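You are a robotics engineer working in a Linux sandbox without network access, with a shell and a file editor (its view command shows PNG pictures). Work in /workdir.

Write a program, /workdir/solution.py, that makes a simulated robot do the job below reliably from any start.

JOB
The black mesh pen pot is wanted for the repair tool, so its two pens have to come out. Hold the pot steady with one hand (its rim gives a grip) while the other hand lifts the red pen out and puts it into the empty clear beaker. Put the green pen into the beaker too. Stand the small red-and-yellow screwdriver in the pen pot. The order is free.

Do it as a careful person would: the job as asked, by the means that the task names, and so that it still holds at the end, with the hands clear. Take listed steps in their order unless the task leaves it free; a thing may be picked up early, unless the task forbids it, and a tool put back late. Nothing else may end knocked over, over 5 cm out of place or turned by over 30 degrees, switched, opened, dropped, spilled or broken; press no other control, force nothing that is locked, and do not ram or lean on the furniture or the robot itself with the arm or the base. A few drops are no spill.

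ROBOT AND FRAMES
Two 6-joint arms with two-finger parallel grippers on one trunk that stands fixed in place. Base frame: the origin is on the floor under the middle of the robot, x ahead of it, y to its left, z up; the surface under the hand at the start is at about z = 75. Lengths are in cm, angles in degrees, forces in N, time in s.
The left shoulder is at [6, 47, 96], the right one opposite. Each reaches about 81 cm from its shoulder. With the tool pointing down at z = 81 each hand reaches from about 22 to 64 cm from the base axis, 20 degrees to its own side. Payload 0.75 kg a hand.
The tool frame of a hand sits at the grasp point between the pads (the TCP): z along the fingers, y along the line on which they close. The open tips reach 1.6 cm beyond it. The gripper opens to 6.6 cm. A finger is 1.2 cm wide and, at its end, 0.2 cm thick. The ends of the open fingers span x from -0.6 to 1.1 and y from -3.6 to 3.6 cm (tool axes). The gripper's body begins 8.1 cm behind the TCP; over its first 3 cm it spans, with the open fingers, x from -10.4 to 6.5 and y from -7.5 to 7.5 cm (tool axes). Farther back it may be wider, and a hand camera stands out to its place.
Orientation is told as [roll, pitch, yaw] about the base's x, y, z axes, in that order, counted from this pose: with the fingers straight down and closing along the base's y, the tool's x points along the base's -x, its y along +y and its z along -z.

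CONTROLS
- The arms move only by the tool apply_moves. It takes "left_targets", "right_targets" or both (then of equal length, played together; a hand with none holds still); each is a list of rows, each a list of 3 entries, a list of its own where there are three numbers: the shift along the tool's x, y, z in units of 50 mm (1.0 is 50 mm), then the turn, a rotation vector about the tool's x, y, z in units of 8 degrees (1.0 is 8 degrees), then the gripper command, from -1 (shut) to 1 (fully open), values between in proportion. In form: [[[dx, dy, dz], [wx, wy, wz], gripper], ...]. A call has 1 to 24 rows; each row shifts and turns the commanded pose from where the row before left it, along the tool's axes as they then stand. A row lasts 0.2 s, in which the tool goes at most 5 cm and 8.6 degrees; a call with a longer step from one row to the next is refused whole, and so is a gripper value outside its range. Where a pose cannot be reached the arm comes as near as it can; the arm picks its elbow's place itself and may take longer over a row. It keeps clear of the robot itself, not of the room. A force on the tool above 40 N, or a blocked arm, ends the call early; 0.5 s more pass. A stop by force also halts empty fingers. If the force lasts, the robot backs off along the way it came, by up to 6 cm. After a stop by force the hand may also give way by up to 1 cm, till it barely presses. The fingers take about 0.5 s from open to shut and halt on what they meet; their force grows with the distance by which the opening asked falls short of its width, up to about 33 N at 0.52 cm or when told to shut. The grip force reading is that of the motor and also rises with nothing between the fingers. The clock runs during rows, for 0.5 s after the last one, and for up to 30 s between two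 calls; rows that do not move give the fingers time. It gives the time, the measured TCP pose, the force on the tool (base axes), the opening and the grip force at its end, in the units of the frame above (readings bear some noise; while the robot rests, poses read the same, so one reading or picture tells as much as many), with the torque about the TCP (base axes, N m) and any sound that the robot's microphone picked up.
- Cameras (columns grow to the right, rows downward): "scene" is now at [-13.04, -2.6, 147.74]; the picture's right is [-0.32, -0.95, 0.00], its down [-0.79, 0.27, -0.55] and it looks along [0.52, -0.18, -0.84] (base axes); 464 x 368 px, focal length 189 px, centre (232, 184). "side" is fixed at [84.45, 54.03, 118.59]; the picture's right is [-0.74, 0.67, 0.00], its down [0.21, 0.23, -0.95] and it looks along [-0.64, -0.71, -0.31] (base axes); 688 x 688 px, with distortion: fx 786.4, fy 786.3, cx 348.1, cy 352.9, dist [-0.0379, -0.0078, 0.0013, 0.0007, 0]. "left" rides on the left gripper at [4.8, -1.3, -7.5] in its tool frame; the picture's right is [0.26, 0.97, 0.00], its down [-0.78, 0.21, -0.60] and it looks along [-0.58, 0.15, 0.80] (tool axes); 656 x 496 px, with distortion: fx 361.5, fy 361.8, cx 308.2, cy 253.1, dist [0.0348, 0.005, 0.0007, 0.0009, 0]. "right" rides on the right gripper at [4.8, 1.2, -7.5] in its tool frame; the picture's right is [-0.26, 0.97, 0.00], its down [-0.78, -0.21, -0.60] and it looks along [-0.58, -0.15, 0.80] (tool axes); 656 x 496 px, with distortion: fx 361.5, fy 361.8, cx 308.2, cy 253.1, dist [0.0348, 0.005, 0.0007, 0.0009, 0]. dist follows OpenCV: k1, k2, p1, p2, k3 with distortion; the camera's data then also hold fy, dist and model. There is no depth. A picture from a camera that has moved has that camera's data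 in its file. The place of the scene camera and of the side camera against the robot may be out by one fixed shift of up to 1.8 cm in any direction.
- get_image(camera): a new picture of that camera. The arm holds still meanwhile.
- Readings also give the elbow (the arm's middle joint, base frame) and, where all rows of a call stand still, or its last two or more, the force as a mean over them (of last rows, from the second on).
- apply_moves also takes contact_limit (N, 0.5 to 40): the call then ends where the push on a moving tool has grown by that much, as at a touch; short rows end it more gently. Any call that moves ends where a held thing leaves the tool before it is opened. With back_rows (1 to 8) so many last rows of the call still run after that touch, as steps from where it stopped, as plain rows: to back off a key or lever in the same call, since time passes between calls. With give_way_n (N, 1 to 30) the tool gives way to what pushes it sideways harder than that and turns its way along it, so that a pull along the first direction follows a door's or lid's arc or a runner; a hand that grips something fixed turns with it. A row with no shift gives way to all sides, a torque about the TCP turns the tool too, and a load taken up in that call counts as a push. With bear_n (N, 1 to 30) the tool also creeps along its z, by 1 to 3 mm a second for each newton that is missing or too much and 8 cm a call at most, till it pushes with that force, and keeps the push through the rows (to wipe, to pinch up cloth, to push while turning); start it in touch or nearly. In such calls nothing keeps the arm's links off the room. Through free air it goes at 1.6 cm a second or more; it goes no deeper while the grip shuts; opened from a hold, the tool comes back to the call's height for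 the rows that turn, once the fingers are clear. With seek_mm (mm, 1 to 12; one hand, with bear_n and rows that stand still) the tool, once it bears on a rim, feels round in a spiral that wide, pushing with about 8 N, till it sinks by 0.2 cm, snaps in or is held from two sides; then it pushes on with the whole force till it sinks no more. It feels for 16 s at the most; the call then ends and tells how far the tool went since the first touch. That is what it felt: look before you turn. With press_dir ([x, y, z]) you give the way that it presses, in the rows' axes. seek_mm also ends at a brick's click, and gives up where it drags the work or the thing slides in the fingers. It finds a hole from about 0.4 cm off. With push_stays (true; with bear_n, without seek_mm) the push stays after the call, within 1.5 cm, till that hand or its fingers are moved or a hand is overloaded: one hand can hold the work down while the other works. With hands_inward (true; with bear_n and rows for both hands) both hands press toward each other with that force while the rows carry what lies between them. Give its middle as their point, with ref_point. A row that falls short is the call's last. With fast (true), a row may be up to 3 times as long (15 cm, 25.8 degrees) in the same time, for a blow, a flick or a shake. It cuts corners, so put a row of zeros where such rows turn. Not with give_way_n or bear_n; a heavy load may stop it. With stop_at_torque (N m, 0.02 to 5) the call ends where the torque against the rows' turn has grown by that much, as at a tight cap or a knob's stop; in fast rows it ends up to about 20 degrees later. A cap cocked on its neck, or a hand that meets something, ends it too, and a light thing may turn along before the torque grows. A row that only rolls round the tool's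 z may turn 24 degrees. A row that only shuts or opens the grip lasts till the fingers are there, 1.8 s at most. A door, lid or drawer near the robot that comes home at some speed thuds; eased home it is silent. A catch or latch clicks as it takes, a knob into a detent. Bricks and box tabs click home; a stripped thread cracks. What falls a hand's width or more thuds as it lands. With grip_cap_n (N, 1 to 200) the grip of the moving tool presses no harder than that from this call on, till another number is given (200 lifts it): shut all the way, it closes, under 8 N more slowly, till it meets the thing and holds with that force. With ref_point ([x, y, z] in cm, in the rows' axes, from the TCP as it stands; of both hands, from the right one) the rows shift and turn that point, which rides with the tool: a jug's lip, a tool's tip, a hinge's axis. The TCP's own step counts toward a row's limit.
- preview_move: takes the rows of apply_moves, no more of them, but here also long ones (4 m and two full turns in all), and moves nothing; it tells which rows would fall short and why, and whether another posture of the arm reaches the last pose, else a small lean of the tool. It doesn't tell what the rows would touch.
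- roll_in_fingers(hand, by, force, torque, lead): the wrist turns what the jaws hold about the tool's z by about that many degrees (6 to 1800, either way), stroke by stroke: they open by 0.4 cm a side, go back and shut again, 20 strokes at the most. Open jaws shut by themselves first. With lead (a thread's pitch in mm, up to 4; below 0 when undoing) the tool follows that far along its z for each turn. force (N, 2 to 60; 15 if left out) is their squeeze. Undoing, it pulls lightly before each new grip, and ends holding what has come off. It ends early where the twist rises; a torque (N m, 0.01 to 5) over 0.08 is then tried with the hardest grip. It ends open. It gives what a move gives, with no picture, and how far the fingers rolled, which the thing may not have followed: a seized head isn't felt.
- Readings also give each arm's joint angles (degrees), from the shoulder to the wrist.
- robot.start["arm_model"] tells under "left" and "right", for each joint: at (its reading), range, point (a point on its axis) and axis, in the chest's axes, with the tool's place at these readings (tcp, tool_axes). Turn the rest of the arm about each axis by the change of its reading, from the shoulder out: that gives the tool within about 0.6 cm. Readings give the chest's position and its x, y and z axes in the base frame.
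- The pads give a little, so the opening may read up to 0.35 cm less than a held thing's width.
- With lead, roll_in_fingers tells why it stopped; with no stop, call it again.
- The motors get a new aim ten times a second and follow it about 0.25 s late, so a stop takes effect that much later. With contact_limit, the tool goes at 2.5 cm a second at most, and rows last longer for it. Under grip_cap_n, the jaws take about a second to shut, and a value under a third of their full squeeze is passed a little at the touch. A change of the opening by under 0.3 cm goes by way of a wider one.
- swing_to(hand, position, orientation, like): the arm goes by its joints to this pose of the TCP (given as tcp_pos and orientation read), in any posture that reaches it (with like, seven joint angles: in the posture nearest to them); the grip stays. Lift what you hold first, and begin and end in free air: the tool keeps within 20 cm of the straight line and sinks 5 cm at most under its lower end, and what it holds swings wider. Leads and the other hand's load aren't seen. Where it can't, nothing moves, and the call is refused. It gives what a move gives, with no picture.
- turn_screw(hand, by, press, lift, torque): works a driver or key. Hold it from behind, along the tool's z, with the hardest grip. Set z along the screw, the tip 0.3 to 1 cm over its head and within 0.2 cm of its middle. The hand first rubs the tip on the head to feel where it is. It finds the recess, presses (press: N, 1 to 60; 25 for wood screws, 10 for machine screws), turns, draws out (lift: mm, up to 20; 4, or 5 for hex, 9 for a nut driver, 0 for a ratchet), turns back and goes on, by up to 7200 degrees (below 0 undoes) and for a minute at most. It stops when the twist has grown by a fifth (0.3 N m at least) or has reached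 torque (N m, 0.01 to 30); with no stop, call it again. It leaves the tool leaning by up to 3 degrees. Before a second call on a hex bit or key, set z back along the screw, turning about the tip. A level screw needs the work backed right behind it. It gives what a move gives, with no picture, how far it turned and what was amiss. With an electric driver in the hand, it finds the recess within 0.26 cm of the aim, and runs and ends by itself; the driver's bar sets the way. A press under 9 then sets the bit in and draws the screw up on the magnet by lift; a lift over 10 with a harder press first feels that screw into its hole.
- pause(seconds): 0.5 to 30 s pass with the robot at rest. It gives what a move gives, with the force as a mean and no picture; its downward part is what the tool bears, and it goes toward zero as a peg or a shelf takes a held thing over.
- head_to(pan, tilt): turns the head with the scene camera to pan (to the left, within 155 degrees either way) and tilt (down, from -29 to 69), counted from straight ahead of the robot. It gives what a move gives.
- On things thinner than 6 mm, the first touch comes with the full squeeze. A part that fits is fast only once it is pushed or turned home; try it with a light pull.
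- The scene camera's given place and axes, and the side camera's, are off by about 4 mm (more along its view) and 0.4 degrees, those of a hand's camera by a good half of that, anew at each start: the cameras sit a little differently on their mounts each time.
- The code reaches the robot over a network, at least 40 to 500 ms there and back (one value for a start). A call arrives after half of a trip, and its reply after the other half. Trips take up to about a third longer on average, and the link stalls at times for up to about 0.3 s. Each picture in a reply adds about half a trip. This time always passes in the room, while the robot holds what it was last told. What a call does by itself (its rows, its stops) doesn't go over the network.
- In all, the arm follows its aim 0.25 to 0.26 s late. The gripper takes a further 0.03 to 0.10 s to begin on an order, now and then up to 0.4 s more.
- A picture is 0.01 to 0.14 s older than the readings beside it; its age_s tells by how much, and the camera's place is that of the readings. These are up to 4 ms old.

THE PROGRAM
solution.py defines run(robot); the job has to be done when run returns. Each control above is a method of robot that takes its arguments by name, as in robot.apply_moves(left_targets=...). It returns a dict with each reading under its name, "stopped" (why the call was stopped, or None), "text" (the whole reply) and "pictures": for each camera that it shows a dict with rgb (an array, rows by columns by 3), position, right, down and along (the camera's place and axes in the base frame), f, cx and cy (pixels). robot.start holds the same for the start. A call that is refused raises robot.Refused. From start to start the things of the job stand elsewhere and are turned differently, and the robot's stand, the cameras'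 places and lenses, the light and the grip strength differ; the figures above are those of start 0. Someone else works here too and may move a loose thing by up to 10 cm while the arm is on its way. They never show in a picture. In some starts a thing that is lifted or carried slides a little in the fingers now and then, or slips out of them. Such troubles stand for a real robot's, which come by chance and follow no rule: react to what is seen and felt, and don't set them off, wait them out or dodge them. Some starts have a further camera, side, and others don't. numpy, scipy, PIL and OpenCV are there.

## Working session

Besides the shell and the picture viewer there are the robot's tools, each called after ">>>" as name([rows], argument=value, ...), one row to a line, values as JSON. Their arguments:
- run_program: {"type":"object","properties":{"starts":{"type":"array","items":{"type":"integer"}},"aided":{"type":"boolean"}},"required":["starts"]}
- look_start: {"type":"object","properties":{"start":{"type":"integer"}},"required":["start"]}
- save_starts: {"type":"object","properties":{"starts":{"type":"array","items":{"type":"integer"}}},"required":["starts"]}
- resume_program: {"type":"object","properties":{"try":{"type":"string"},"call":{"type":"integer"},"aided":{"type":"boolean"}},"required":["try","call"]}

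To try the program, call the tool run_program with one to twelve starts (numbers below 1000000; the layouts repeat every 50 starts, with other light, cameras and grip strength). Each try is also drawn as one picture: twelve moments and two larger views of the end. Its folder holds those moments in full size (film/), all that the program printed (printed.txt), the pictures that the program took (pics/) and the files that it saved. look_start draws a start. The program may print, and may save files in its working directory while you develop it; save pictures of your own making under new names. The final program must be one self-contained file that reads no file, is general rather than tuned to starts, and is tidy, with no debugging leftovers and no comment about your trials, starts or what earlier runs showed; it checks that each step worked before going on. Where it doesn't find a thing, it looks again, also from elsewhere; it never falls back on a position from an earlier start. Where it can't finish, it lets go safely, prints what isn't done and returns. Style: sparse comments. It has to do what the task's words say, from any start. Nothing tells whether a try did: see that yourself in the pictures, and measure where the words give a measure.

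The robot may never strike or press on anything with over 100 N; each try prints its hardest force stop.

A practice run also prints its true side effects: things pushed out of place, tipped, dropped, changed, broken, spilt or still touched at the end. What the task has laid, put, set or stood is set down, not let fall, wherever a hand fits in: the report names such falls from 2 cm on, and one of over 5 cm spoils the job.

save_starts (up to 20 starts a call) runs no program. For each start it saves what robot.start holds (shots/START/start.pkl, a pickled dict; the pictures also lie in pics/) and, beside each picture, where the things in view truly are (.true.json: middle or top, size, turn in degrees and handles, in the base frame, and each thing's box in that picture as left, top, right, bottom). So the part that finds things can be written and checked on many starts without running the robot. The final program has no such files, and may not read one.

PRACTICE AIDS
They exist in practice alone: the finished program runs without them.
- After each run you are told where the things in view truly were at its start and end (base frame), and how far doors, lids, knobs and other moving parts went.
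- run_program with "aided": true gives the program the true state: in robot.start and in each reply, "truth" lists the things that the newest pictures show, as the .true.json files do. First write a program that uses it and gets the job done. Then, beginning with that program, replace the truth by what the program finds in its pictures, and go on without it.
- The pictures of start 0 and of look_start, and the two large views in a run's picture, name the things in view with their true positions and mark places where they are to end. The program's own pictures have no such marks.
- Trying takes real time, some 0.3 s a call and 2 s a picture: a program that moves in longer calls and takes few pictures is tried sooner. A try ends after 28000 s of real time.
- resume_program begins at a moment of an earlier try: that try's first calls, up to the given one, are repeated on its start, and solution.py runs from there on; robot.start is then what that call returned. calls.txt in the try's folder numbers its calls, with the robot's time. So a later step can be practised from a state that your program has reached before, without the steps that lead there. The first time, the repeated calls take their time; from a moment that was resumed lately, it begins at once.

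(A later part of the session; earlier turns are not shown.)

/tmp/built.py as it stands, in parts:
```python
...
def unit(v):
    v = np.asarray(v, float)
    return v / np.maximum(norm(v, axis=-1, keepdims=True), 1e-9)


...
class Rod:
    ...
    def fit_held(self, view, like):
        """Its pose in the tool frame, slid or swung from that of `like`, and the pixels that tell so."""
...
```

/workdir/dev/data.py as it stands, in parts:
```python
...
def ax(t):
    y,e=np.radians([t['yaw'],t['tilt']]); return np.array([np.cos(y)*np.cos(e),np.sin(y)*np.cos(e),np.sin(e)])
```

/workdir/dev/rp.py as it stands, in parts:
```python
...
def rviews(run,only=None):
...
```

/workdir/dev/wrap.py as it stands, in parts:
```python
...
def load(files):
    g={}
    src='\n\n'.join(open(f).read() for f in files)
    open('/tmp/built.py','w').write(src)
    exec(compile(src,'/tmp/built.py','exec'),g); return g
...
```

```bash
cd /workdir; cat src/h_look.py src/i_job.py
```

```text
# ---------------------------------------------------------------- looking

ON_TABLE = "table"
TILT_COV = np.eye(3) * (2.3 * DEG) ** 2
NEAR_SPOTS = [(29, y) for y in (10, -10, 28, -28)] + [(42, y) for y in (15, -15, 35, -35)]
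FAR_SPOTS = [(55, -12), (55, 12), (50, -30), (65, -10)]


class Lookout(Bench):
    """Finds the things and keeps track of them."""

    def go(self, arm, q, opening=FULL_GAP, may_displace=True):
        opening = None if arm.load else opening
        try:
            corners = self.route(arm, q, max(arm.gap, opening or 0))
        except NoRoom:
            if not may_displace or self.holder:
                raise
            self.rest(arm.other, may_displace=False)
            corners = self.route(arm, q, max(arm.gap, opening or 0))
        arm.follow(corners, opening)

    def rest(self, arm, may_displace=True):
        waist = -20 * np.sign(arm.shoulder[1])
        q = np.array([waist, -8, 88, 0, 92, waist]) * DEG
        if norm(q - arm.q) > 5 * DEG:
            self.go(arm, q, arm.opening, may_displace)

    def nearest(self, arms, point):
        """The one of the free arms that is to look at a point; the other makes way."""
        arm = min(arms, key=lambda arm: norm(arm.shoulder - point))
        if len(arms) > 1:
            self.rest(arm.other)
        return arm

    def snap(self, arm):
        picture = self.robot.get_image(camera=arm.name)["pictures"][arm.name]
        return View(picture, arm, arm.other)

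    def look_at(self, arm, point, distance, leans, **wishes):
        self.go(arm, self.view_pose(arm, point, distance, leans, **wishes))
        return self.snap(arm)

    def tune(self, arm):
        """Calibrate a hand's camera, over other ground where the fingers do not stand out."""
        picture = self.robot.start["pictures"][arm.name]
        for y in (28, 16, 38, 8):
            if calibrate(arm, picture) > 0.62:
                return
            picture = self.look_at(arm, [29, y * np.sign(arm.shoulder[1]), TABLE], 38, (0, 30)).picture
        calibrate(arm, picture)

    def spot_vessel(self, view, arm, vessel, around=None):
        """Fit a vessel where it was seen last, or anywhere in the picture around a point."""
        guesses = None
        if around is None:
            prior = np.r_[vessel.foot[:2], (TABLE + vessel.foot[2]) / 2, 0.7 * arm.tilt]
            cov = vessel.cov + np.diag([0.5, 0.5, 0.35]) ** 2
        else:
            prior, cov = np.r_[around[:2], TABLE, 0, 0, 0], np.diag([30, 30, 0.45]) ** 2
            grid = np.mgrid[-24:25:3.5, -24:25:3.5].reshape(2, -1).T
            guesses = prior + np.pad(grid, [(0, 0), (0, 4)])
            shown = sample(view.free, view.pixels(guesses[:, :3] + vessel.height * UP)) > 0
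            for known in self.vessels:
                if known is not vessel and known.foot is not None:
                    shown &= norm(guesses[:, :3] - known.foot, axis=1) > 6
            guesses = guesses[shown & (guesses[:, 0] > STAND_FRONT)]
            if not len(guesses):
                return False
        x, cov, quality = vessel.fit(view, prior, block_diag(cov, TILT_COV), guesses)
        if quality < (0.5 if around is None else 0.6):
            return False
        for rod in self.contents(vessel):
            rod.foot = rod.foot + x[:3] - vessel.foot
        vessel.foot, vessel.cov, arm.tilt = x[:3], cov[:3, :3], x[3:]
        return True

    @staticmethod
    def spot_lying(view, rod, around, within):
        x, quality = rod.fit_lying(view, lambda s: norm(s[:, :2] - around[:2], axis=1) < within)
        rod.place = None
        if quality > 0.53:
            rod.put(x, ON_TABLE)
        return rod.place is ON_TABLE

    def follow_rod(self, view, arm, rod):
        """Renew the pose of a rod that ought to be about where it was."""
        if rod.place is ON_TABLE:
            return self.spot_lying(view, rod, rod.at(7), 6)
        if not self.spot_vessel(view, arm, rod.place) and rod.place.shown(view, arm.tilt) > 45:
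            return False
        track(view, self.contents(rod.place), arm.tilt, 0.25)
        return track(view, [rod], arm.tilt, 0.08) > 0.35

    def inspect(self, arm, vessel, lean=60, **wishes):
        """A close picture of a vessel that also renews its place."""
        for _ in range(3):
            mouth = vessel.foot + (vessel.height - (0 if arm.load else 2)) * UP
            view = self.look_at(arm, mouth, 23 if arm.load else 19, (0, lean), **wishes)
            if self.spot_vessel(view, arm, vessel):
                return view
            if not self.spot_vessel(view, arm, vessel, mouth):
                wishes = {"shunned": [*wishes.get("shunned", []), view.eye - mouth]}
        for rod in self.contents(vessel):
            rod.place = None
        vessel.foot = None
        raise Trouble(f"the {vessel.name} is not where it was")

    def scan(self, arms, spots, level):
        """Yields pictures of spots on the table, each from the nearer free arm."""
        for spot in spots:
            point = np.r_[spot[:2], level]
            arm = self.nearest(arms, point)
            try:
                yield self.look_at(arm, point, 34, (0, 40)), arm, point
            except NoRoom:
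                continue

    def find_vessel(self, arms, vessel):
        for view, arm, point in self.scan(arms, NEAR_SPOTS, TABLE + vessel.height):
            if self.spot_vessel(view, arm, vessel, point):
                view = self.look_at(arm, vessel.foot + vessel.height * UP, 22, (0, 50))
                if self.spot_vessel(view, arm, vessel):
                    return
                vessel.foot = None
        raise Trouble(f"the {vessel.name} was not found")

    def look_into(self, arm, vessel, rods, least=0.42):
        """Renew the places of those rods that stand in the vessel."""
        shunned, best = [rod.axis for rod in self.contents(vessel)], dict.fromkeys(rods, 0)
        seen = {rod: [rod.axis] for rod in self.contents(vessel) if rod not in self.unconfirmed}
        for lean in (10, 25, 45) if vessel is self.pot else (30, 40, 55):
            view = self.inspect(arm, vessel, lean, shunned=shunned)
            for rod in rods:
                sure = [other for other in rods if other is not rod and best[other] > 0.55]
                x, quality = rod.fit_standing(view, vessel, arm.tilt, sure)
                if rod in seen and quality > least:
                    # A fit that leans another way than before is doubted till it is seen twice.
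                    if angle_between(seen[rod], x[3:] - x[:3]).min() > 20 * DEG:
                        quality = least + 0.1 * quality
                    seen[rod].append(x[3:] - x[:3])
                if quality > max(best[rod], least):
                    rod.put(x, vessel)
                    best[rod] = quality
            if all(quality > least + 0.13 for quality in best.values()):
                return
            shunned.append(view.eye - vessel.foot - 6 * UP)
        for rod in rods:
            rod.place = vessel if best[rod] else None

    def find_rod(self, arms, rod):
        lost = [other for other in self.pens if other.place is None] if rod in self.pens else [rod]
        if rod in self.pens or rod.foot is not None:
            for vessel in self.vessels:
                lost = [other for other in lost if other.place is None]
                self.look_into(self.nearest(arms, vessel.foot), vessel, lost)
                if rod.place:
                    return
        spots = FAR_SPOTS + NEAR_SPOTS
        if rod.foot is not None:
            spots = [rod.foot] + sorted(spots, key=lambda spot: norm(spot - rod.foot[:2]))
        for view, arm, point in self.scan(arms, spots, TABLE):
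            if self.spot_lying(view, rod, point, 25):
                if self.spot_lying(self.look_at(arm, rod.at(7), 22, (0, 50)), rod, rod.at(7), 8):
                    return
        raise Trouble(f"the {rod.name} was not found")
# ---------------------------------------------------------------- the job

EMPTY_GAP = 0.13
PATIENCE = 10


class Job(Lookout):
    def __init__(self, robot):
        super().__init__(robot)
        self.arms = [self.left, self.right]
        self.goals = dict(zip(self.rods, (self.beaker, self.beaker, self.pot)))
        self.setbacks = dict.fromkeys(self.rods, 0)
        self.taken = self.held_at = None
        self.hold_is_new = False

    def line_up(self, arm, plan, standoff, look):
        """Stand off from a plan's pose, which follows the shift that look(view) finds."""
        total = np.zeros(3)
        for _ in range(4):
            shift = look(self.snap(arm))
            plan.p, total = plan.p + shift, total + shift
            if norm(total) > 2.5:
                raise Trouble("the target has moved")
            steady = norm(shift) < 0.3 and norm(plan.p + standoff - arm.p) < 0.6
            arm.glide(plan.p + standoff, rotation(-arm.tilt) @ plan.R)
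            arm.way_out = plan.p + plan.entry
            if steady:
                break

    def close_in(self, arm, plan, look, look_again=False):
        self.line_up(arm, plan, plan.entry, look)
        R = rotation(-arm.tilt) @ plan.R
        if arm.opening == LOOK_GAP:
            arm.grip(PEN_GAP)
        arm.settle(plan.p + 3 * unit(plan.entry), R)
        if look_again:
            plan.p = plan.p + look(self.snap(arm))
            arm.settle(plan.p + 3 * unit(plan.entry), R)
        arm.creep(plan.p, R)
        if norm(plan.p - arm.p) > (1.6 if arm.load else 0.6):
            raise Trouble(f"something is in the way of the {arm.name} hand")

    def sink_onto(self, arm, plan, look):
        """Bring the fingertips down to the table without pressing on what covers it."""
        arm.tilt = np.zeros(3)
        above = arm.forward(arm.raised(plan.q[1], 1.4))[0] - plan.p
        self.line_up(arm, plan, plan.entry, look)
        arm.opening = TABLE_GAP
        self.line_up(arm, plan, above, look)
        arm.settle(plan.p + above, plan.R)
        lag = 0
        while (height := arm.p[2] - plan.p[2]) > 0.08:
            before, step = arm.p[2], max(height - 0.6, min(0.7 * height, 0.2), 0.1)
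            arm.heave(-step)
            stuck = before - arm.p[2] < 0.04
            lag = max(lag + step - before + arm.p[2], 0)
            if lag > 0.6 or stuck and (lag > 0.3 or height < 0.25):
                break
        if arm.p[2] - plan.p[2] > 0.75:
            raise Trouble(f"something is under the {arm.name} hand")

    def back_out(self, arm):
        way, arm.way_out = arm.way_out, None
        if way is not None:
            arm.glide(way, arm.R)

    def hold_pot(self):
        for arm in self.arms:
            self.rest(arm)
        plans, arm = min(((self.holds(arm), arm) for arm in self.arms),
                         key=lambda option: option[0].least())
        plan, planned = plans.first("to hold the pot"), self.pot.foot
        self.inspect(arm, self.pot, near=plan.q[0])
        if norm(self.pot.foot - planned) > 2.5:
            self.look_into(arm, self.pot, self.contents(self.pot))
            raise Trouble("the pot has moved")
        plan.p = plan.p + self.pot.foot - planned

        def look(view):
            before = self.pot.foot
            if not self.spot_vessel(view, arm, self.pot):
                raise Trouble("the pot's rim is not in sight")
            return self.pot.foot - before

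        self.go(arm, plan.q[0], RIM_GAP)
        self.close_in(arm, plan, look)
        self.holder, self.hold_is_new = arm, True
        self.held_at = arm.p, arm.R
        arm.grip(0, force=12)
        if not EMPTY_GAP < arm.gap < 1.2:
            self.release_pot()
            raise Trouble("the fingers missed the pot's rim")

    def release_pot(self):
        if self.holder:
            arm = self.holder
            if self.room(arm, arm.solve(arm.way_out, arm.R), RIM_GAP, close=True) < 0.5:
                self.attempt(self.rest, arm.other)
            if arm.p[2] > self.held_at[0][2] + 0.6:
                self.attempt(arm.creep, *self.held_at)
            self.holder = None
            arm.grip(RIM_GAP)
            self.back_out(arm)

    def check_load(self, arm, view):
        """Make sure that the rod is still held, and see how it sits in the fingers."""
        rod = arm.load
        if arm.gap < EMPTY_GAP:
            rod.foot, rod.place, arm.load = arm.p + arm.R @ rod.at(6), None, None
            raise Trouble(f"the {rod.name} is not in the fingers")
        x, cover = rod.fit_held(view, rod)
        if cover > 15:
            rod.put(x, arm)

    def pick(self, arm, rod, plan):
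        place = rod.place
        neighbours = [other for other in self.rods if other.place is place and other is not rod]

        def look(view):
            point, axis = rod.at(plan.s), rod.axis
            if not self.follow_rod(view, arm, rod):
                raise Trouble(f"the {rod.name} is not where it was")
            if angle_between(rod.axis, axis) > 12 * DEG:
                raise Trouble(f"the {rod.name} has turned")
            turn = rotation(np.cross(axis, rod.axis) * (place is ON_TABLE))
            plan.R = turn @ plan.R
            return rod.at(plan.s) + turn @ (plan.p - point) - plan.p

        self.go(arm, plan.q[0], LOOK_GAP if place is ON_TABLE or plan.pivot < 0 else PEN_GAP)
        if place is ON_TABLE:
            self.sink_onto(arm, plan, look)
        else:
            self.close_in(arm, plan, look, look_again=plan.pivot > 0)
        gap, p, R = arm.opening, arm.p, arm.R
        arm.grip(0)
        if not EMPTY_GAP < arm.gap < 2 * rod.girth + 0.1:
            arm.grip(max(gap, arm.gap + 0.9))
            raise Trouble(f"the fingers missed the {rod.name}")
        self.taken, self.hold_is_new = (p, R, plan.exit), False
        rod.foot, rod.axis = plan.R.T @ (rod.foot - p), plan.R.T @ rod.axis
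        rod.foot[1] -= rod.at(plan.s)[1]
        rod.place, arm.load, arm.way_out = arm, rod, p + plan.exit
        if place is ON_TABLE:
            return arm.heave(2.2)
        arm.glide(p + 0.3 * plan.exit, R, step=0.5)
        self.back_out(arm)
        for other in neighbours:
            self.tell_apart(arm, arm.load, other)

    def tell_apart(self, arm, rod, other):
        """See whether the fingers have lifted the rod, its neighbour or both."""
        view = self.snap(arm)
        own, foreign = (which.fit_held(view, rod)[1] for which in (rod, other))
        if min(own, foreign) > 25 and max(self.setbacks.values()) < PATIENCE / 2:
            self.put_back(arm)
            raise Trouble(f"the {other.name} came along with the {rod.name}")
        if foreign > 2 * max(own, 10):
            held, left = rod.at([0, 1]).ravel(), other.at([0, 1]).ravel()
            rod.put(left, other.place)
            other.put(held, arm)
            arm.load = other

    def put_back(self, arm):
        """Return the held rod to where it was taken from."""
        if arm.load:
            p, R, lift = self.taken
            self.go(arm, arm.solve(p + lift, R))
            arm.creep(p + 0.4 * UP, R)
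            if norm(p - arm.p) < 5:
                self.let_go(arm, R, None, 5 * unit(lift))

    @staticmethod
    def let_go(arm, R, place, way_out):
        rod = arm.load
        arm.grip(rod.free_gap)
        rod.foot, rod.axis = arm.p + R @ rod.foot, R @ rod.axis
        rod.place, arm.load, arm.way_out = place, None, arm.p + way_out

    def stand(self, arm):
        rod, vessel = arm.load, self.goals[arm.load]
        if not self.holder:
            self.rest(arm.other)
        self.check_load(arm, self.snap(arm))
        plans, purpose = self.placings(arm, rod, vessel), f"over the {vessel.name}"
        if self.holder and rod is not self.red:
            worth = 4 if self.contents(self.pot) else 1
            if plans.least() > self.placings(arm, rod, vessel, alone=True).least() + worth:
                return self.release_pot()
        self.check_load(arm, self.inspect(arm, vessel, near=plans.first(purpose).q[0]))
        plan, axis = self.placings(arm, rod, vessel).first(purpose), rod.axis

        def look(view):
            before = vessel.foot - plan.R @ rod.foot
            self.check_load(arm, view)
            if angle_between(rod.axis, axis) > 8 * DEG:
                raise Trouble(f"the {rod.name} has turned in the fingers")
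            if not self.spot_vessel(view, arm, vessel) and vessel.shown(view, arm.tilt) > 45:
                raise Trouble(f"the {vessel.name} is not under the hand")
            return vessel.foot - plan.R @ rod.foot - before

        self.go(arm, plan.q[0])
        self.close_in(arm, plan, look)
        self.let_go(arm, plan.R, vessel, plan.exit)
        self.unconfirmed.add(rod)

    def confirm(self, arms, rod):
        self.look_into(self.nearest(arms, rod.foot), rod.place, [rod], least=0.3)
        self.unconfirmed.discard(rod)

    def take(self, arms, rods):
        place = rods[0].place
        if place is not ON_TABLE:
            lost = [rod for rod in self.pens if rod.place is None]
            self.look_into(arms[0], place, self.contents(place) + lost)
        options = [(self.transfers(arm, rod, self.goals[rod], not self.holder), arm, rod)
                   for arm in arms for rod in rods if rod.place is place]
        if not options:
            raise Trouble(f"the {rods[0].name} is not where it was")
        plans, arm, rod = min(options, key=lambda one: one[0].least() + 2 * rods.index(one[2]))
        if not self.holder:
            self.rest(arm.other)
        elif plans.least() > 10 and not self.hold_is_new:
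            if min(self.holds(holder).least() for holder in self.arms) < plans.least() + 3:
                return self.release_pot()
        return self.pick(arm, rod, plans.first(f"to take the {rod.name}"))

    def step(self, todo):
        """Do the next thing that the state of the bench calls for."""
        free = [arm for arm in self.arms if arm is not self.holder]
        for arm in free:
            self.back_out(arm)
        for vessel in self.vessels:
            if vessel.foot is None:
                return self.find_vessel(free, vessel)
        for arm in free:
            if arm.load:
                return self.stand(arm)
        in_pot = [rod for rod in todo if rod in self.pens and rod.place is self.pot]
        if self.holder and not in_pot:
            return self.release_pot()
        for rod in todo:
            if rod.place is self.goals[rod]:
                return self.confirm(free, rod)
        rods = in_pot or todo[:1]
        if rods[0].place is None:
            return self.find_rod(free, rods[0])
        if in_pot and not self.holder and (self.red in in_pot or self.setbacks[in_pot[0]] < 4):
            return self.hold_pot()
        return self.take(free, rods)

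    def undone(self):
        return [rod for rod in self.rods
                if rod.place is not self.goals[rod] or rod in self.unconfirmed]

    def attempt(self, action, *args):
        """Run an action; returns what went wrong, if anything."""
        try:
            action(*args)
        except (Trouble, self.robot.Refused) as trouble:
            print(f"Setback: {trouble}.")
            return trouble
        return None

    def make_room(self):
        if self.holder:
            return self.release_pot()
        for arm in self.arms:
            self.put_back(arm)

    def run(self):
        for arm in self.arms:
            self.attempt(self.tune, arm)
        while todo := [rod for rod in self.undone() if self.setbacks[rod] < PATIENCE]:
            trouble = self.attempt(self.step, todo)
            self.setbacks[todo[0]] += 1 if trouble else 0.1
            if isinstance(trouble, NoRoom):
                self.attempt(self.make_room)
        self.attempt(self.release_pot)
        for action in (self.put_back, self.back_out, self.rest):
            for arm in self.arms:
                self.attempt(action, arm)
        for rod in self.undone():
            print(f"Not done: the {rod.name} is not in the {self.goals[rod].name}.")
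        if not self.undone():
            print("Done: both pens are in the beaker and the screwdriver stands in the pen pot.")


def run(robot):
    Job(robot).run()
```

```bash
cd /workdir/dev; cat th2.py; echo ------; cat th3.py; echo -----; cat rp.py; echo ----; cat data.py | head -60; echo; cat wrap.py
```

```text
from rp import *
old=dict(g); exec(open('/tmp/f_rod_old.py').read(),old)
def d(x): a=unit(x[3:]-x[:3]); return (PINCH-x[:3])@a,np.arctan2(-a[0],-a[2])/DEG
rows=[]
for run in sorted(sum([glob.glob('/workdir/runs/%s_start*'%a) for a in sys.argv[2:]],[])):
    cur=None; lastn=-99
    for v in rviews(run,lambda r:r['arms'][r['arm']]['load']):
        l=v.arm.load
        if cur is None or cur.name!=l.name or v.n-lastn>12: cur=l
        lastn=v.n; x,q=cur.fit_held(v,cur); c=Rod.cover; Rod.cover=old['Rod'].cover; xo,qo=cur.fit_held(v,cur); Rod.cover=c
        rows.append((run[14:],v.n,cur.name[0],*d(cur.at([0,1]).ravel()),*d(xo),qo,*d(x),q))
pickle.dump(rows,open('/tmp/rows%s.pkl'%sys.argv[1],'wb'))
------
import pickle,numpy as np
R=pickle.load(open('/tmp/rowsa.pkl','rb'))+pickle.load(open('/tmp/rowsb.pkl','rb'))
for k in 'rgs':
    for sg in (1,-1):
        a=np.array([r[3:] for r in R if r[2]==k and r[4]*sg>0]); print(k,sg,len(a),'old',np.percentile(a[:,4],[0,10,50,90]).round(),'new',np.percentile(a[:,7],[0,10,50,90]).round())
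for r in R:
    s,p,so,po,qo,sn,pn,qn=r[3:]
    big=lambda s2,p2,q:q>12 and (abs(s2-s)>.7 or abs(p2-p)>7)
    if big(so,po,qo) or big(sn,pn,qn): print(*r[:3],'plan %.1f %.0f | old %.1f %.0f q%.0f | new %.1f %.0f q%.0f'%r[3:])
-----
from data import *
g=wrap.load(sorted(glob.glob('/workdir/src/*.py'))); globals().update(g)
def rviews(run,only=None):
    run=run if '/' in run else '/workdir/runs/'+run
    st,log=pickle.load(open(run+'/log.pkl','rb')); V=pickle.load(open(run+'/views.pkl','rb')); rb=types.SimpleNamespace(start=st)
    pics=[o for n,k,o in log if n=='get_image']; files=[f for f in sorted(glob.glob(run+'/pics/*.png')) if '/000_' not in f]
    for rec,o,f in zip(V,pics,files):
        if only and not only(rec): continue
        A={h:Arm(rb,h) for h in('left','right')}
        for h in A:
            vars(A[h]).update(rec['arms'][h]); l=A[h].load
            if l: A[h].load=mk(l[0]); A[h].load.foot,A[h].load.axis=l[1:]
        h=rec['arm']; pic=dict(o['pictures'][h]); pic['rgb']=cv2.imread(f)[...,::-1].copy()
        v=View(pic,A[h],A['left' if h=='right' else 'right']); v.rec=rec; v.arm=A[h]; v.n=rec['n']; v.truth=o.get('truth'); v.run=run.split('/')[-1]
        yield v
def mk(n): return {'red pen':lambda:pen('red pen',RED),'green pen':lambda:pen('green pen',GREEN),'screwdriver':screwdriver,'pen pot':pen_pot,'beaker':beaker}[n]()
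def vessel_of(v):
    f=[f for f in v.rec['fits'] if f[0] in('pen pot','beaker')][-1]; ve=mk(f[0]); ve.foot=f[1][:3]; return ve,f[1][3:]
names=lambda rec:[f[0] for f in rec['fits']]
----
import sys,pickle,glob,types; sys.path.insert(0,'/workdir/dev')
import numpy as np, cv2, wrap
from mont import mont
np.set_printoptions(precision=2,suppress=True,linewidth=200)
def views(g,run):
    st,log=pickle.load(open(run+'/log.pkl','rb')); rb=types.SimpleNamespace(start=st)
    A={h:g['Arm'](rb,h) for h in('left','right')}
    for h in A:
        if not g['calibrate'](A[h],st['pictures'][h]): print('calib fail',run,h)
    i=0
    for n,k,o in log:
        if n!='note': i+=1
        if n in('apply_moves','pause'):
            for h in A: A[h].read(o)
        if n=='get_image' and k['camera'] in A:
            h=k['camera']; v=g['View'](o['pictures'][h],A[h],A['left' if h=='right' else 'right']); v.call=i; v.truth=o.get('truth'); v.hand=h; v.arm=A[h]; v.start=st
            yield v
def show(v,gamma=.65): return (255*(v.picture['rgb'][...,::-1]/255.)**gamma).astype(np.uint8).copy()
def dots(im,uv,col=(0,255,0)):
    for u in uv.reshape(-1,2): cv2.circle(im,np.round(u*16).astype(int).tolist(),12,col,-1,cv2.LINE_AA,4)
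def true(T,n): 
    return [t for t in T if t['name']==n and 'centre' in t]
def ax(t):
    y,e=np.radians([t['yaw'],t['tilt']]); return np.array([np.cos(y)*np.cos(e),np.sin(y)*np.cos(e),np.sin(e)])

import pickle,glob,traceback,time,os
import numpy as np
class Rec:
    def __init__(s,robot):
        s._r=robot; s.start=robot.start; s.Refused=robot.Refused; s.log=[]; s.last=robot.start; s.n=0; s.views=[]
    def note(s,**k): s.log.append(('note',k,None))
    def __getattr__(s,n):
        def f(**k):
            o=getattr(s._r,n)(**k); s.log.append((n,k,o)); s.n+=1
            if n!='get_image': s.last=o
            ex=[l for l in o['text'].split('\n') if any(w in l for w in('reach','sound','heard','slip','left the'))]
            if o['stopped'] or ex: s.say('  [call',s.n,n,o['stopped'],ex,']')
            return o
        return f
    def say(s,*a): print(s.n,*a,file=open('trace.txt','a'))
def load(files):
    g={}
    src='\n\n'.join(open(f).read() for f in files)
    open('/tmp/built.py','w').write(src)
    exec(compile(src,'/tmp/built.py','exec'),g); return g
def spy(g,r):
    import cv2
    np.set_printoptions(precision=2,suppress=True,linewidth=200); os.makedirs('ovl',exist_ok=True)
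    def pr(*a): r.say('PRINT',*a); print(r.n,' '.join(map(str,a))[:110])
    g['print']=pr; g['say']=r.say
    def draw(view,uv,col,txt):
        if not hasattr(view,'im'): view.im=(255*(view.picture['rgb'][...,::-1]/255.)**.65).astype(np.uint8).copy(); view.k=0; view.n=r.n
        for u in uv: cv2.circle(view.im,np.round(np.clip(u,-999,999)*16).astype(int).tolist(),12,col,-1,cv2.LINE_AA,4)
        cv2.putText(view.im,f'{view.n} {txt}',(4,488-20*view.k),0,.55,col,1); view.k+=1; cv2.imwrite(f'ovl/{view.n:03d}.jpg',view.im)
    sn=g['Job'].snap
    def snap(s,arm):
        v=sn(s,arm); r.views.append(dict(n=r.n,arm=arm.name,arms={a.name:dict(p=a.p,R=a.R,q=a.q,gap=a.gap,eye=a.eye,lens=a.lens,sight=a.sight,tilt=a.tilt,load=a.load and (a.load.name,a.load.foot,a.load.axis)) for a in s.arms},fits=[])); v.rec=r.views[-1]; draw(v,[],(255,255,255),arm.name); return v
    g['Job'].snap=snap
    V,R=g['Vessel'],g['Rod']; vf,rf=V.fit,R.fit
    def vfit(s,view,prior,cov,guesses=None):
        o=vf(s,view,prior,cov,guesses); x=o[0]; r.say('   ',s.name,'wide' if guesses is not None else '','q',np.round(o[2:],2),x[:3],'d',x[:3]-prior[:3],'tilt',np.degrees(x[3:]).round(1))
        view.rec['fits'].append((s.name,)+tuple(o)); u,_,c=s.outline(view,x); draw(view,u[c>=0],(0,255,0) if o[2]>.5 else (0,0,255),f'{s.name} {o[2]:.2f}'); return o
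    def rfit(s,view,guesses,spread,tilt,*a):
        x,q=rf(s,view,guesses,spread,tilt,*a); r.say('   ',s.name,'q',round(q,2),x[:3],g['unit'](x[3:]-x[:3]))
        view.rec['fits'].append((s.name,x,tilt,q)); draw(view,s.outline(view,x,tilt)[0],(255,255,0) if q>.45 else (255,0,255),f'{s.name} {q:.2f}'); return x,q
    V.fit,R.fit=vfit,rfit
    fh=R.fit_held
    def hfit(s,view,like):
        x,q=fh(s,view,like); a=g['unit'](x[3:]-x[:3]); r.say('    held',s.name,'cover %.0f s %.1f pv %.0f'%(q,(g['PINCH']-x[:3])@a,np.degrees(np.arctan2(-a[0],-a[2]))))
        if q>10: draw(view,s.outline(view,(view.p+x.reshape(2,3)@view.R.T).ravel(),np.zeros(3))[0],(255,255,0),f'held {s.name} {q:.0f}')
        return x,q
    R.fit_held=hfit
    tk=g['track']
    def track(view,rods,tilt,spread):
        a=rods[0].at(11.5); q=tk(view,rods,tilt,spread); r.say('    track',len(rods),rods[0].name,'q',round(q,2),'tool shift',(rods[0].at(11.5)-a)@view.R)
        if spread<.2: x=rods[0].at([0,11]).ravel(); view.rec['fits'].append((rods[0].name,x,tilt,q)); draw(view,rods[0].outline(view,x,tilt)[0],(255,255,0),f'track {q:.2f}')
        return q
    g['track']=track
    def wrapm(C,n,after=None):
        f=getattr(C,n)
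        def w(s,*a,**k):
            if not after: r.say(n,*[getattr(x,'name',None) or (hasattr(x,'cost') and 'cost %.1f'%x.cost+(' s %.1f pivot %.0f'%(x.s,np.degrees(x.pivot)) if hasattr(x,'pivot') else '')) or '' for x in a])
            o=f(s,*a,**k)
            if after: after(s,*a,**k)
            return o
        setattr(C,n,w)
    for n in 'find_vessel find_rod look_into hold_pot release_pot pick stand close_in sink_onto put_back sort_out'.split():
        if hasattr(g['Job'],n): wrapm(g['Job'],n)
    wrapm(g['Arm'],'glide',lambda s,p,R,*a,**k:r.say('      glide',s.name,p,'err',s.p-p,'F',r.last[s.name+'_ft_force'],'gap',s.gap))
    wrapm(g['Arm'],'heave',lambda s,h,*a,**k:r.say('      heave',s.name,round(h,2),s.p,'gap',s.gap))
    wrapm(g['Arm'],'grip',lambda s,o,*a,**k:r.say('      grip',s.name,o,'gap',s.gap,r.last[s.name+'_grasp_force']))
def go(robot,files):
    g=load(files); r=Rec(robot); spy(g,r)
    try: g['run'](r)
    except Exception as e: r.say(traceback.format_exc()); print('CRASH',repr(e))
    finally:
        for n,k,o in r.log:
            if o and n=='get_image':
                o.pop('text',None)
                for p in o['pictures'].values(): p.pop('rgb')
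        pickle.dump(r.views,open('views.pkl','wb')); pickle.dump((robot.start,r.log),open('log.pkl','wb'))
```

```bash
cd /workdir/dev; cat > th4.py <<'E'
from rp import *
def d(x): a=unit(x[3:]-x[:3]); return (PINCH-x[:3])@a,np.arctan2(-a[0],-a[2])/DEG
rows=[]
for run in sorted(sum([glob.glob('/workdir/runs/%s_start*'%a) for a in sys.argv[2:]],[])):
    cur=None; lastn=-99
    for v in rviews(run,lambda r:r['arms'][r['arm']]['load']):
        l=v.arm.load
        if cur is None or cur.name!=l.name or v.n-lastn>12: cur=l
        lastn=v.n; x,q=cur.fit_held(v,cur)
        T=[t for t in (v.truth or []) if 'centre' in t and ('screwd' in t['name'] if l.name[0]=='s' else t['name']=='pen')]
        st=pt=np.nan
        if T:
            t=min(T,key=lambda t:norm(t['centre']-(v.p+v.R@cur.at(cur.length/2))))
            c=(t['centre']-v.p)@v.R; a=ax(t)@v.R if 'tilt' in t else ax(dict(t,tilt=0))@v.R
            if a@cur.axis<0: a=-a
            if norm(c-cur.at(cur.length/2))<7:
                st,pt=d(np.r_[c-a*cur.length/2,c]); 
        rows.append((run[14:],v.n,cur.name[0],*d(cur.at([0,1]).ravel()),st,pt,v.arm.gap,*d(x),q))
pickle.dump(rows,open('/tmp/rows%s.pkl'%sys.argv[1],'wb'))
E
cat > th5.py <<'E'
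import pickle,numpy as np,sys
R=pickle.load(open('/tmp/rowsa.pkl','rb'))+pickle.load(open('/tmp/rowsb.pkl','rb'))
R=[r for r in R if r[7]>0.13]
for k in 'rgs':
    for sg in (1,-1):
        a=np.array([r[3:] for r in R if r[2]==k and r[4]*sg>0 and np.isfinite(r[5])])
        if not len(a): continue
        s,p,st,pt,gap,sn,pn,q=a.T
        sn=np.where(q>15,sn,s); pn=np.where(q>15,pn,p)
        f=lambda e:np.percentile(abs(e-np.median(e)),[50,90,100]).round(1).tolist()+[round(np.median(e),1)]
        print(k,sg,len(a),'plan ds',f(s-st),'dp',f(p-pt),'| fit ds',f(sn-st),'dp',f(pn-pt))
if len(sys.argv)>1:
  for r in R:
    s,p,st,pt,gap,sn,pn,qn=r[3:]
    if (qn>15 and (abs(sn-s)>.7 or abs(pn-p)>7)) or abs(pt-p)>10 or abs(st-s)>1.2: print(*r[:3],'plan %.1f %.0f | true %.1f %.0f gap%.1f | new %.1f %.0f q%.0f'%r[3:])
E
(python th4.py a 022 023 021 & python th4.py b 024 025; wait); python th5.py v
```

```text
r 1 65 plan ds [0.3, 1.0, 2.0, np.float64(0.0)] dp [3.6, 29.8, 43.0, np.float64(-1.2)] | fit ds [0.3, 1.2, 2.0, np.float64(0.0)] dp [4.7, 30.1, 45.3, np.float64(-1.5)]
r -1 51 plan ds [0.4, 1.0, 1.9, np.float64(-0.2)] dp [3.8, 15.9, 35.7, np.float64(-3.4)] | fit ds [0.5, 1.0, 1.9, np.float64(-0.2)] dp [3.8, 16.6, 34.9, np.float64(-4.1)]
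g 1 75 plan ds [0.3, 0.8, 3.6, np.float64(-0.2)] dp [4.8, 26.4, 59.0, np.float64(1.8)] | fit ds [0.4, 0.8, 3.5, np.float64(-0.1)] dp [5.9, 26.1, 59.5, np.float64(0.0)]
g -1 53 plan ds [0.5, 1.4, 4.7, np.float64(-0.1)] dp [7.0, 27.5, 82.8, np.float64(-6.7)] | fit ds [0.4, 1.4, 4.8, np.float64(-0.1)] dp [6.0, 28.3, 80.8, np.float64(-5.2)]
s 1 54 plan ds [0.3, 0.9, 2.3, np.float64(-0.6)] dp [2.0, 6.3, 57.0, np.float64(0.5)] | fit ds [0.3, 0.7, 2.5, np.float64(-0.5)] dp [3.2, 12.6, 56.1, np.float64(1.1)]
s -1 46 plan ds [0.2, 0.7, 1.1, np.float64(-0.1)] dp [1.2, 3.9, 8.0, np.float64(0.4)] | fit ds [0.3, 0.7, 1.1, np.float64(-0.2)] dp [1.4, 3.4, 7.9, np.float64(0.3)]
021_start13 170 r plan 12.4 27 | true 12.1 12 gap0.8 | new 16.6 27 q0
021_start13 171 g plan 12.4 27 | true 12.0 12 gap0.8 | new 12.0 25 q106
021_start13 174 g plan 12.4 27 | true 11.7 45 gap0.8 | new 12.3 19 q102
021_start13 176 g plan 12.4 27 | true 12.0 40 gap0.8 | new 12.1 24 q100
021_start13 209 r plan 12.2 25 | true 11.8 10 gap0.8 | new 12.2 25 q90
021_start13 213 r plan 12.2 25 | true 11.6 52 gap0.8 | new 12.2 24 q89
021_start22 71 g plan 12.8 -80 | true 12.7 -68 gap0.8 | new 12.8 -78 q89
021_start22 163 r plan 12.6 -68 | true 12.6 -37 gap0.8 | new 12.7 -63 q32
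021_start22 265 s plan 9.5 72 | true 10.1 101 gap1.1 | new 9.7 73 q256
021_start22 268 s plan 9.5 72 | true 7.7 15 gap1.1 | new 9.7 72 q255
021_start22 270 s plan 9.5 72 | true 9.2 46 gap1.1 | new 9.7 72 q251
021_start23 163 r plan 12.1 22 | true 10.2 61 gap0.8 | new 12.2 20 q105
021_start23 198 g plan 12.2 21 | true 8.7 -40 gap0.8 | new 12.0 20 q114
021_start28 54 r plan 12.3 -79 | true 12.5 -67 gap0.8 | new 12.3 -78 q25
021_start28 131 g plan 12.6 -71 | true 11.4 -39 gap0.7 | new 12.4 -70 q32
021_start28 133 g plan 12.6 -71 | true 12.1 -59 gap0.7 | new 12.4 -71 q29
021_start28 172 s plan 9.7 -68 | true 10.9 -70 gap1.1 | new 9.7 -69 q130
021_start38 50 r plan 12.1 -66 | true 12.3 -62 gap0.8 | new 12.1 -73 q55
021_start38 53 r plan 12.1 -66 | true 12.3 -48 gap0.8 | new 12.1 -75 q62
021_start38 148 g plan 12.2 44 | true 12.4 30 gap0.7 | new 12.2 44 q68
021_start7 53 g plan 12.1 10 | true 11.7 38 gap0.8 | new 12.1 11 q85
021_start7 85 r plan 12.1 15 | true 13.0 16 gap0.8 | new 11.4 24 q89
021_start7 87 r plan 12.1 15 | true 12.3 42 gap0.7 | new 12.1 13 q70
022_start13 95 g plan 12.4 15 | true 11.9 42 gap0.6 | new 12.5 14 q84
022_start13 140 r plan 12.1 17 | true 12.1 34 gap0.8 | new 12.1 17 q99
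022_start13 143 r plan 12.1 17 | true 11.2 57 gap0.8 | new 12.1 17 q101
023_start0 57 r plan 11.8 8 | true 12.8 7 gap0.8 | new 12.4 1 q46
023_start1 169 g plan 11.9 -67 | true 10.5 -101 gap0.8 | new 11.9 -67 q38
023_start1 171 g plan 11.9 -67 | true 7.3 23 gap0.8 | new 12.0 -63 q38
023_start1 173 g plan 11.9 -67 | true 10.3 -33 gap0.8 | new 11.9 -65 q42
023_start1 212 s plan 9.5 68 | true 10.7 68 gap1.1 | new 9.7 67 q247
023_start1 214 s plan 9.5 68 | true 11.0 71 gap1.1 | new 9.7 67 q246
023_start23 64 g plan 12.1 -64 | true 11.4 -48 gap0.8 | new 12.1 -64 q30
023_start23 66 g plan 12.1 -64 | true 10.8 -45 gap0.8 | new 12.1 -64 q29
023_start23 68 g plan 12.1 -64 | true 11.2 -47 gap0.8 | new 12.1 -64 q30
023_start33 84 g plan 12.2 -61 | true 12.6 -34 gap0.6 | new 12.2 -61 q0
023_start35 48 g plan 12.1 21 | true 12.6 11 gap0.8 | new 12.6 9 q80
023_start35 49 g plan 12.1 21 | true 12.6 11 gap0.8 | new 12.4 11 q81
023_start35 54 g plan 12.1 21 | true 12.6 11 gap0.8 | new 12.7 10 q83
023_start35 56 g plan 12.1 21 | true 12.7 9 gap0.8 | new 12.4 11 q81
023_start35 58 g plan 12.1 21 | true 12.6 15 gap0.8 | new 12.3 10 q79
023_start35 109 r plan 12.2 14 | true 12.4 26 gap0.7 | new 12.5 14 q92
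023_start36 75 r plan 12.1 -45 | true 11.2 -19 gap0.8 | new 12.1 -45 q0
023_start36 77 r plan 12.1 -45 | true 11.3 -28 gap0.8 | new 12.1 -45 q1
023_start36 108 g plan 12.3 -56 | true 8.9 11 gap0.8 | new 12.4 -55 q17
023_start36 111 g plan 12.3 -56 | true 11.6 -45 gap0.8 | new 12.5 -51 q2
023_start38 53 g plan 12.3 -66 | true 12.3 -55 gap0.8 | new 12.3 -65 q37
023_start39 53 r plan 12.1 21 | true 11.9 42 gap0.8 | new 12.1 24 q91
023_start39 55 r plan 12.1 21 | true 11.7 48 gap0.8 | new 11.8 33 q92
023_start39 96 g plan 12.3 21 | true 9.7 -27 gap0.8 | new 12.3 21 q106
023_start39 98 g plan 12.3 21 | true 11.7 47 gap0.8 | new 12.3 22 q107
023_start39 100 g plan 12.3 21 | true 11.7 49 gap0.8 | new 12.3 21 q107
024_start17 63 g plan 11.9 19 | true 12.8 21 gap0.8 | new 12.7 20 q105
024_start17 67 g plan 11.9 19 | true 11.9 34 gap0.8 | new 12.7 19 q105
024_start17 69 g plan 11.9 19 | true 11.4 44 gap0.8 | new 12.8 18 q96
024_start17 71 g plan 11.9 19 | true 11.7 36 gap0.8 | new 12.8 19 q99
024_start17 108 r plan 12.2 14 | true 13.1 17 gap0.7 | new 13.1 15 q93
024_start17 113 r plan 12.2 14 | true 11.0 50 gap0.7 | new 12.9 14 q92
024_start17 115 r plan 12.2 14 | true 11.3 46 gap0.7 | new 12.7 14 q89
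024_start17 193 s plan 9.3 70 | true 8.2 16 gap1.2 | new 9.4 70 q276
024_start17 195 s plan 9.3 70 | true 10.6 56 gap1.2 | new 9.5 70 q275
024_start17 197 s plan 9.3 70 | true 11.0 65 gap1.2 | new 9.5 70 q272
024_start20 74 r plan 12.1 17 | true 12.1 30 gap0.8 | new 12.1 16 q75
024_start20 114 g plan 12.2 18 | true 12.1 29 gap0.8 | new 12.0 18 q111
024_start25 55 g plan 12.2 26 | true 11.9 21 gap0.8 | new 11.2 39 q119
024_start25 58 g plan 12.2 26 | true 11.7 0 gap0.8 | new 12.1 26 q112
024_start25 60 g plan 12.2 26 | true 12.5 14 gap0.8 | new 11.9 26 q110
024_start25 70 g plan 12.2 26 | true 12.0 -0 gap0.8 | new 11.9 27 q114
024_start25 141 r plan 12.4 -54 | true 11.2 -58 gap0.7 | new 12.4 -54 q0
024_start25 188 s plan 9.6 66 | true 10.1 65 gap1.1 | new 9.7 82 q275
024_start32 90 r plan 12.4 -53 | true 11.4 -24 gap0.8 | new 12.4 -52 q14
024_start34 49 g plan 12.4 -51 | true 11.5 -13 gap0.4 | new 12.4 -51 q0
024_start34 51 g plan 12.4 -51 | true 12.8 -40 gap0.4 | new 12.4 -51 q0
024_start37 54 r plan 12.0 20 | true 10.0 64 gap0.8 | new 12.1 17 q92
024_start37 56 r plan 12.0 20 | true 10.4 58 gap0.8 | new 12.1 15 q87
024_start37 58 r plan 12.0 20 | true 10.4 58 gap0.8 | new 12.0 17 q88
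024_start37 103 g plan 12.1 18 | true 11.9 30 gap0.8 | new 11.8 19 q116
024_start37 105 g plan 12.1 18 | true 12.1 32 gap0.8 | new 11.7 19 q116
024_start37 149 s plan 9.4 65 | true 9.8 67 gap1.1 | new 9.1 56 q270
024_start72 83 g plan 12.2 -83 | true 13.6 -85 gap0.8 | new 12.2 -81 q103
024_start72 84 g plan 12.2 -83 | true 13.6 -85 gap0.8 | new 12.2 -82 q103
024_start72 87 g plan 12.2 -83 | true 12.3 -50 gap0.8 | new 12.2 -83 q54
024_start72 89 g plan 12.2 -83 | true 13.6 -77 gap0.8 | new 12.3 -81 q100
024_start72 91 g plan 12.2 -83 | true 13.6 -74 gap0.8 | new 12.3 -81 q100
024_start88 52 g plan 12.3 -86 | true 11.6 -54 gap0.8 | new 12.3 -84 q110
024_start88 54 g plan 12.3 -86 | true 12.6 -73 gap0.8 | new 12.3 -86 q117
024_start88 148 s plan 9.4 67 | true 10.8 66 gap1.1 | new 9.8 67 q261
025_start122 49 g plan 12.4 -88 | true 12.3 -72 gap0.6 | new 12.4 -88 q110
025_start14 90 g plan 12.1 11 | true 11.8 26 gap0.8 | new 12.1 11 q69
025_start15 80 g plan 12.1 16 | true 12.5 -2 gap0.8 | new 12.2 4 q57
025_start15 82 g plan 12.1 16 | true 12.4 4 gap0.8 | new 12.1 4 q66
025_start15 85 g plan 12.1 16 | true 11.1 4 gap0.8 | new 12.1 4 q64
025_start73 61 g plan 12.2 -73 | true 7.8 10 gap0.7 | new 12.2 -73 q26
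025_start73 63 g plan 12.2 -73 | true 11.5 -51 gap0.7 | new 12.7 -73 q49
025_start73 65 g plan 12.2 -73 | true 11.4 -49 gap0.7 | new 12.7 -73 q48
025_start73 67 g plan 12.2 -73 | true 11.4 -51 gap0.7 | new 12.3 -73 q48
025_start73 119 r plan 12.4 -61 | true 11.9 -40 gap0.6 | new 12.5 -61 q32
025_start78 65 r plan 12.3 -80 | true 10.6 -41 gap0.8 | new 12.3 -80 q91
025_start78 119 g plan 12.1 14 | true 12.0 9 gap0.8 | new 12.2 21 q89
025_start78 128 g plan 12.1 14 | true 12.1 -3 gap0.8 | new 12.8 16 q86
025_start78 131 g plan 12.1 14 | true 12.3 38 gap0.8 | new 12.4 15 q88
025_start78 133 g plan 12.1 14 | true 12.4 44 gap0.8 | new 13.0 15 q89
025_start8 53 r plan 12.1 18 | true 12.2 34 gap0.7 | new 12.2 17 q76
025_start8 55 r plan 12.1 18 | true 11.9 46 gap0.7 | new 12.1 17 q83
025_start8 57 r plan 12.1 18 | true 11.8 48 gap0.7 | new 12.1 17 q84
025_start8 91 g plan 12.1 22 | true 12.2 45 gap0.7 | new 12.2 22 q114
025_start84 67 g plan 12.2 -49 | true 12.0 -28 gap0.6 | new 12.2 -49 q0
025_start84 116 r plan 12.3 -49 | true 11.7 -30 gap0.8 | new 12.3 -49 q6
025_start9 61 r plan 12.1 15 | true 12.1 8 gap0.8 | new 13.0 7 q46
025_start9 97 g plan 11.9 19 | true 12.5 30 gap0.8 | new 11.9 19 q105
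```

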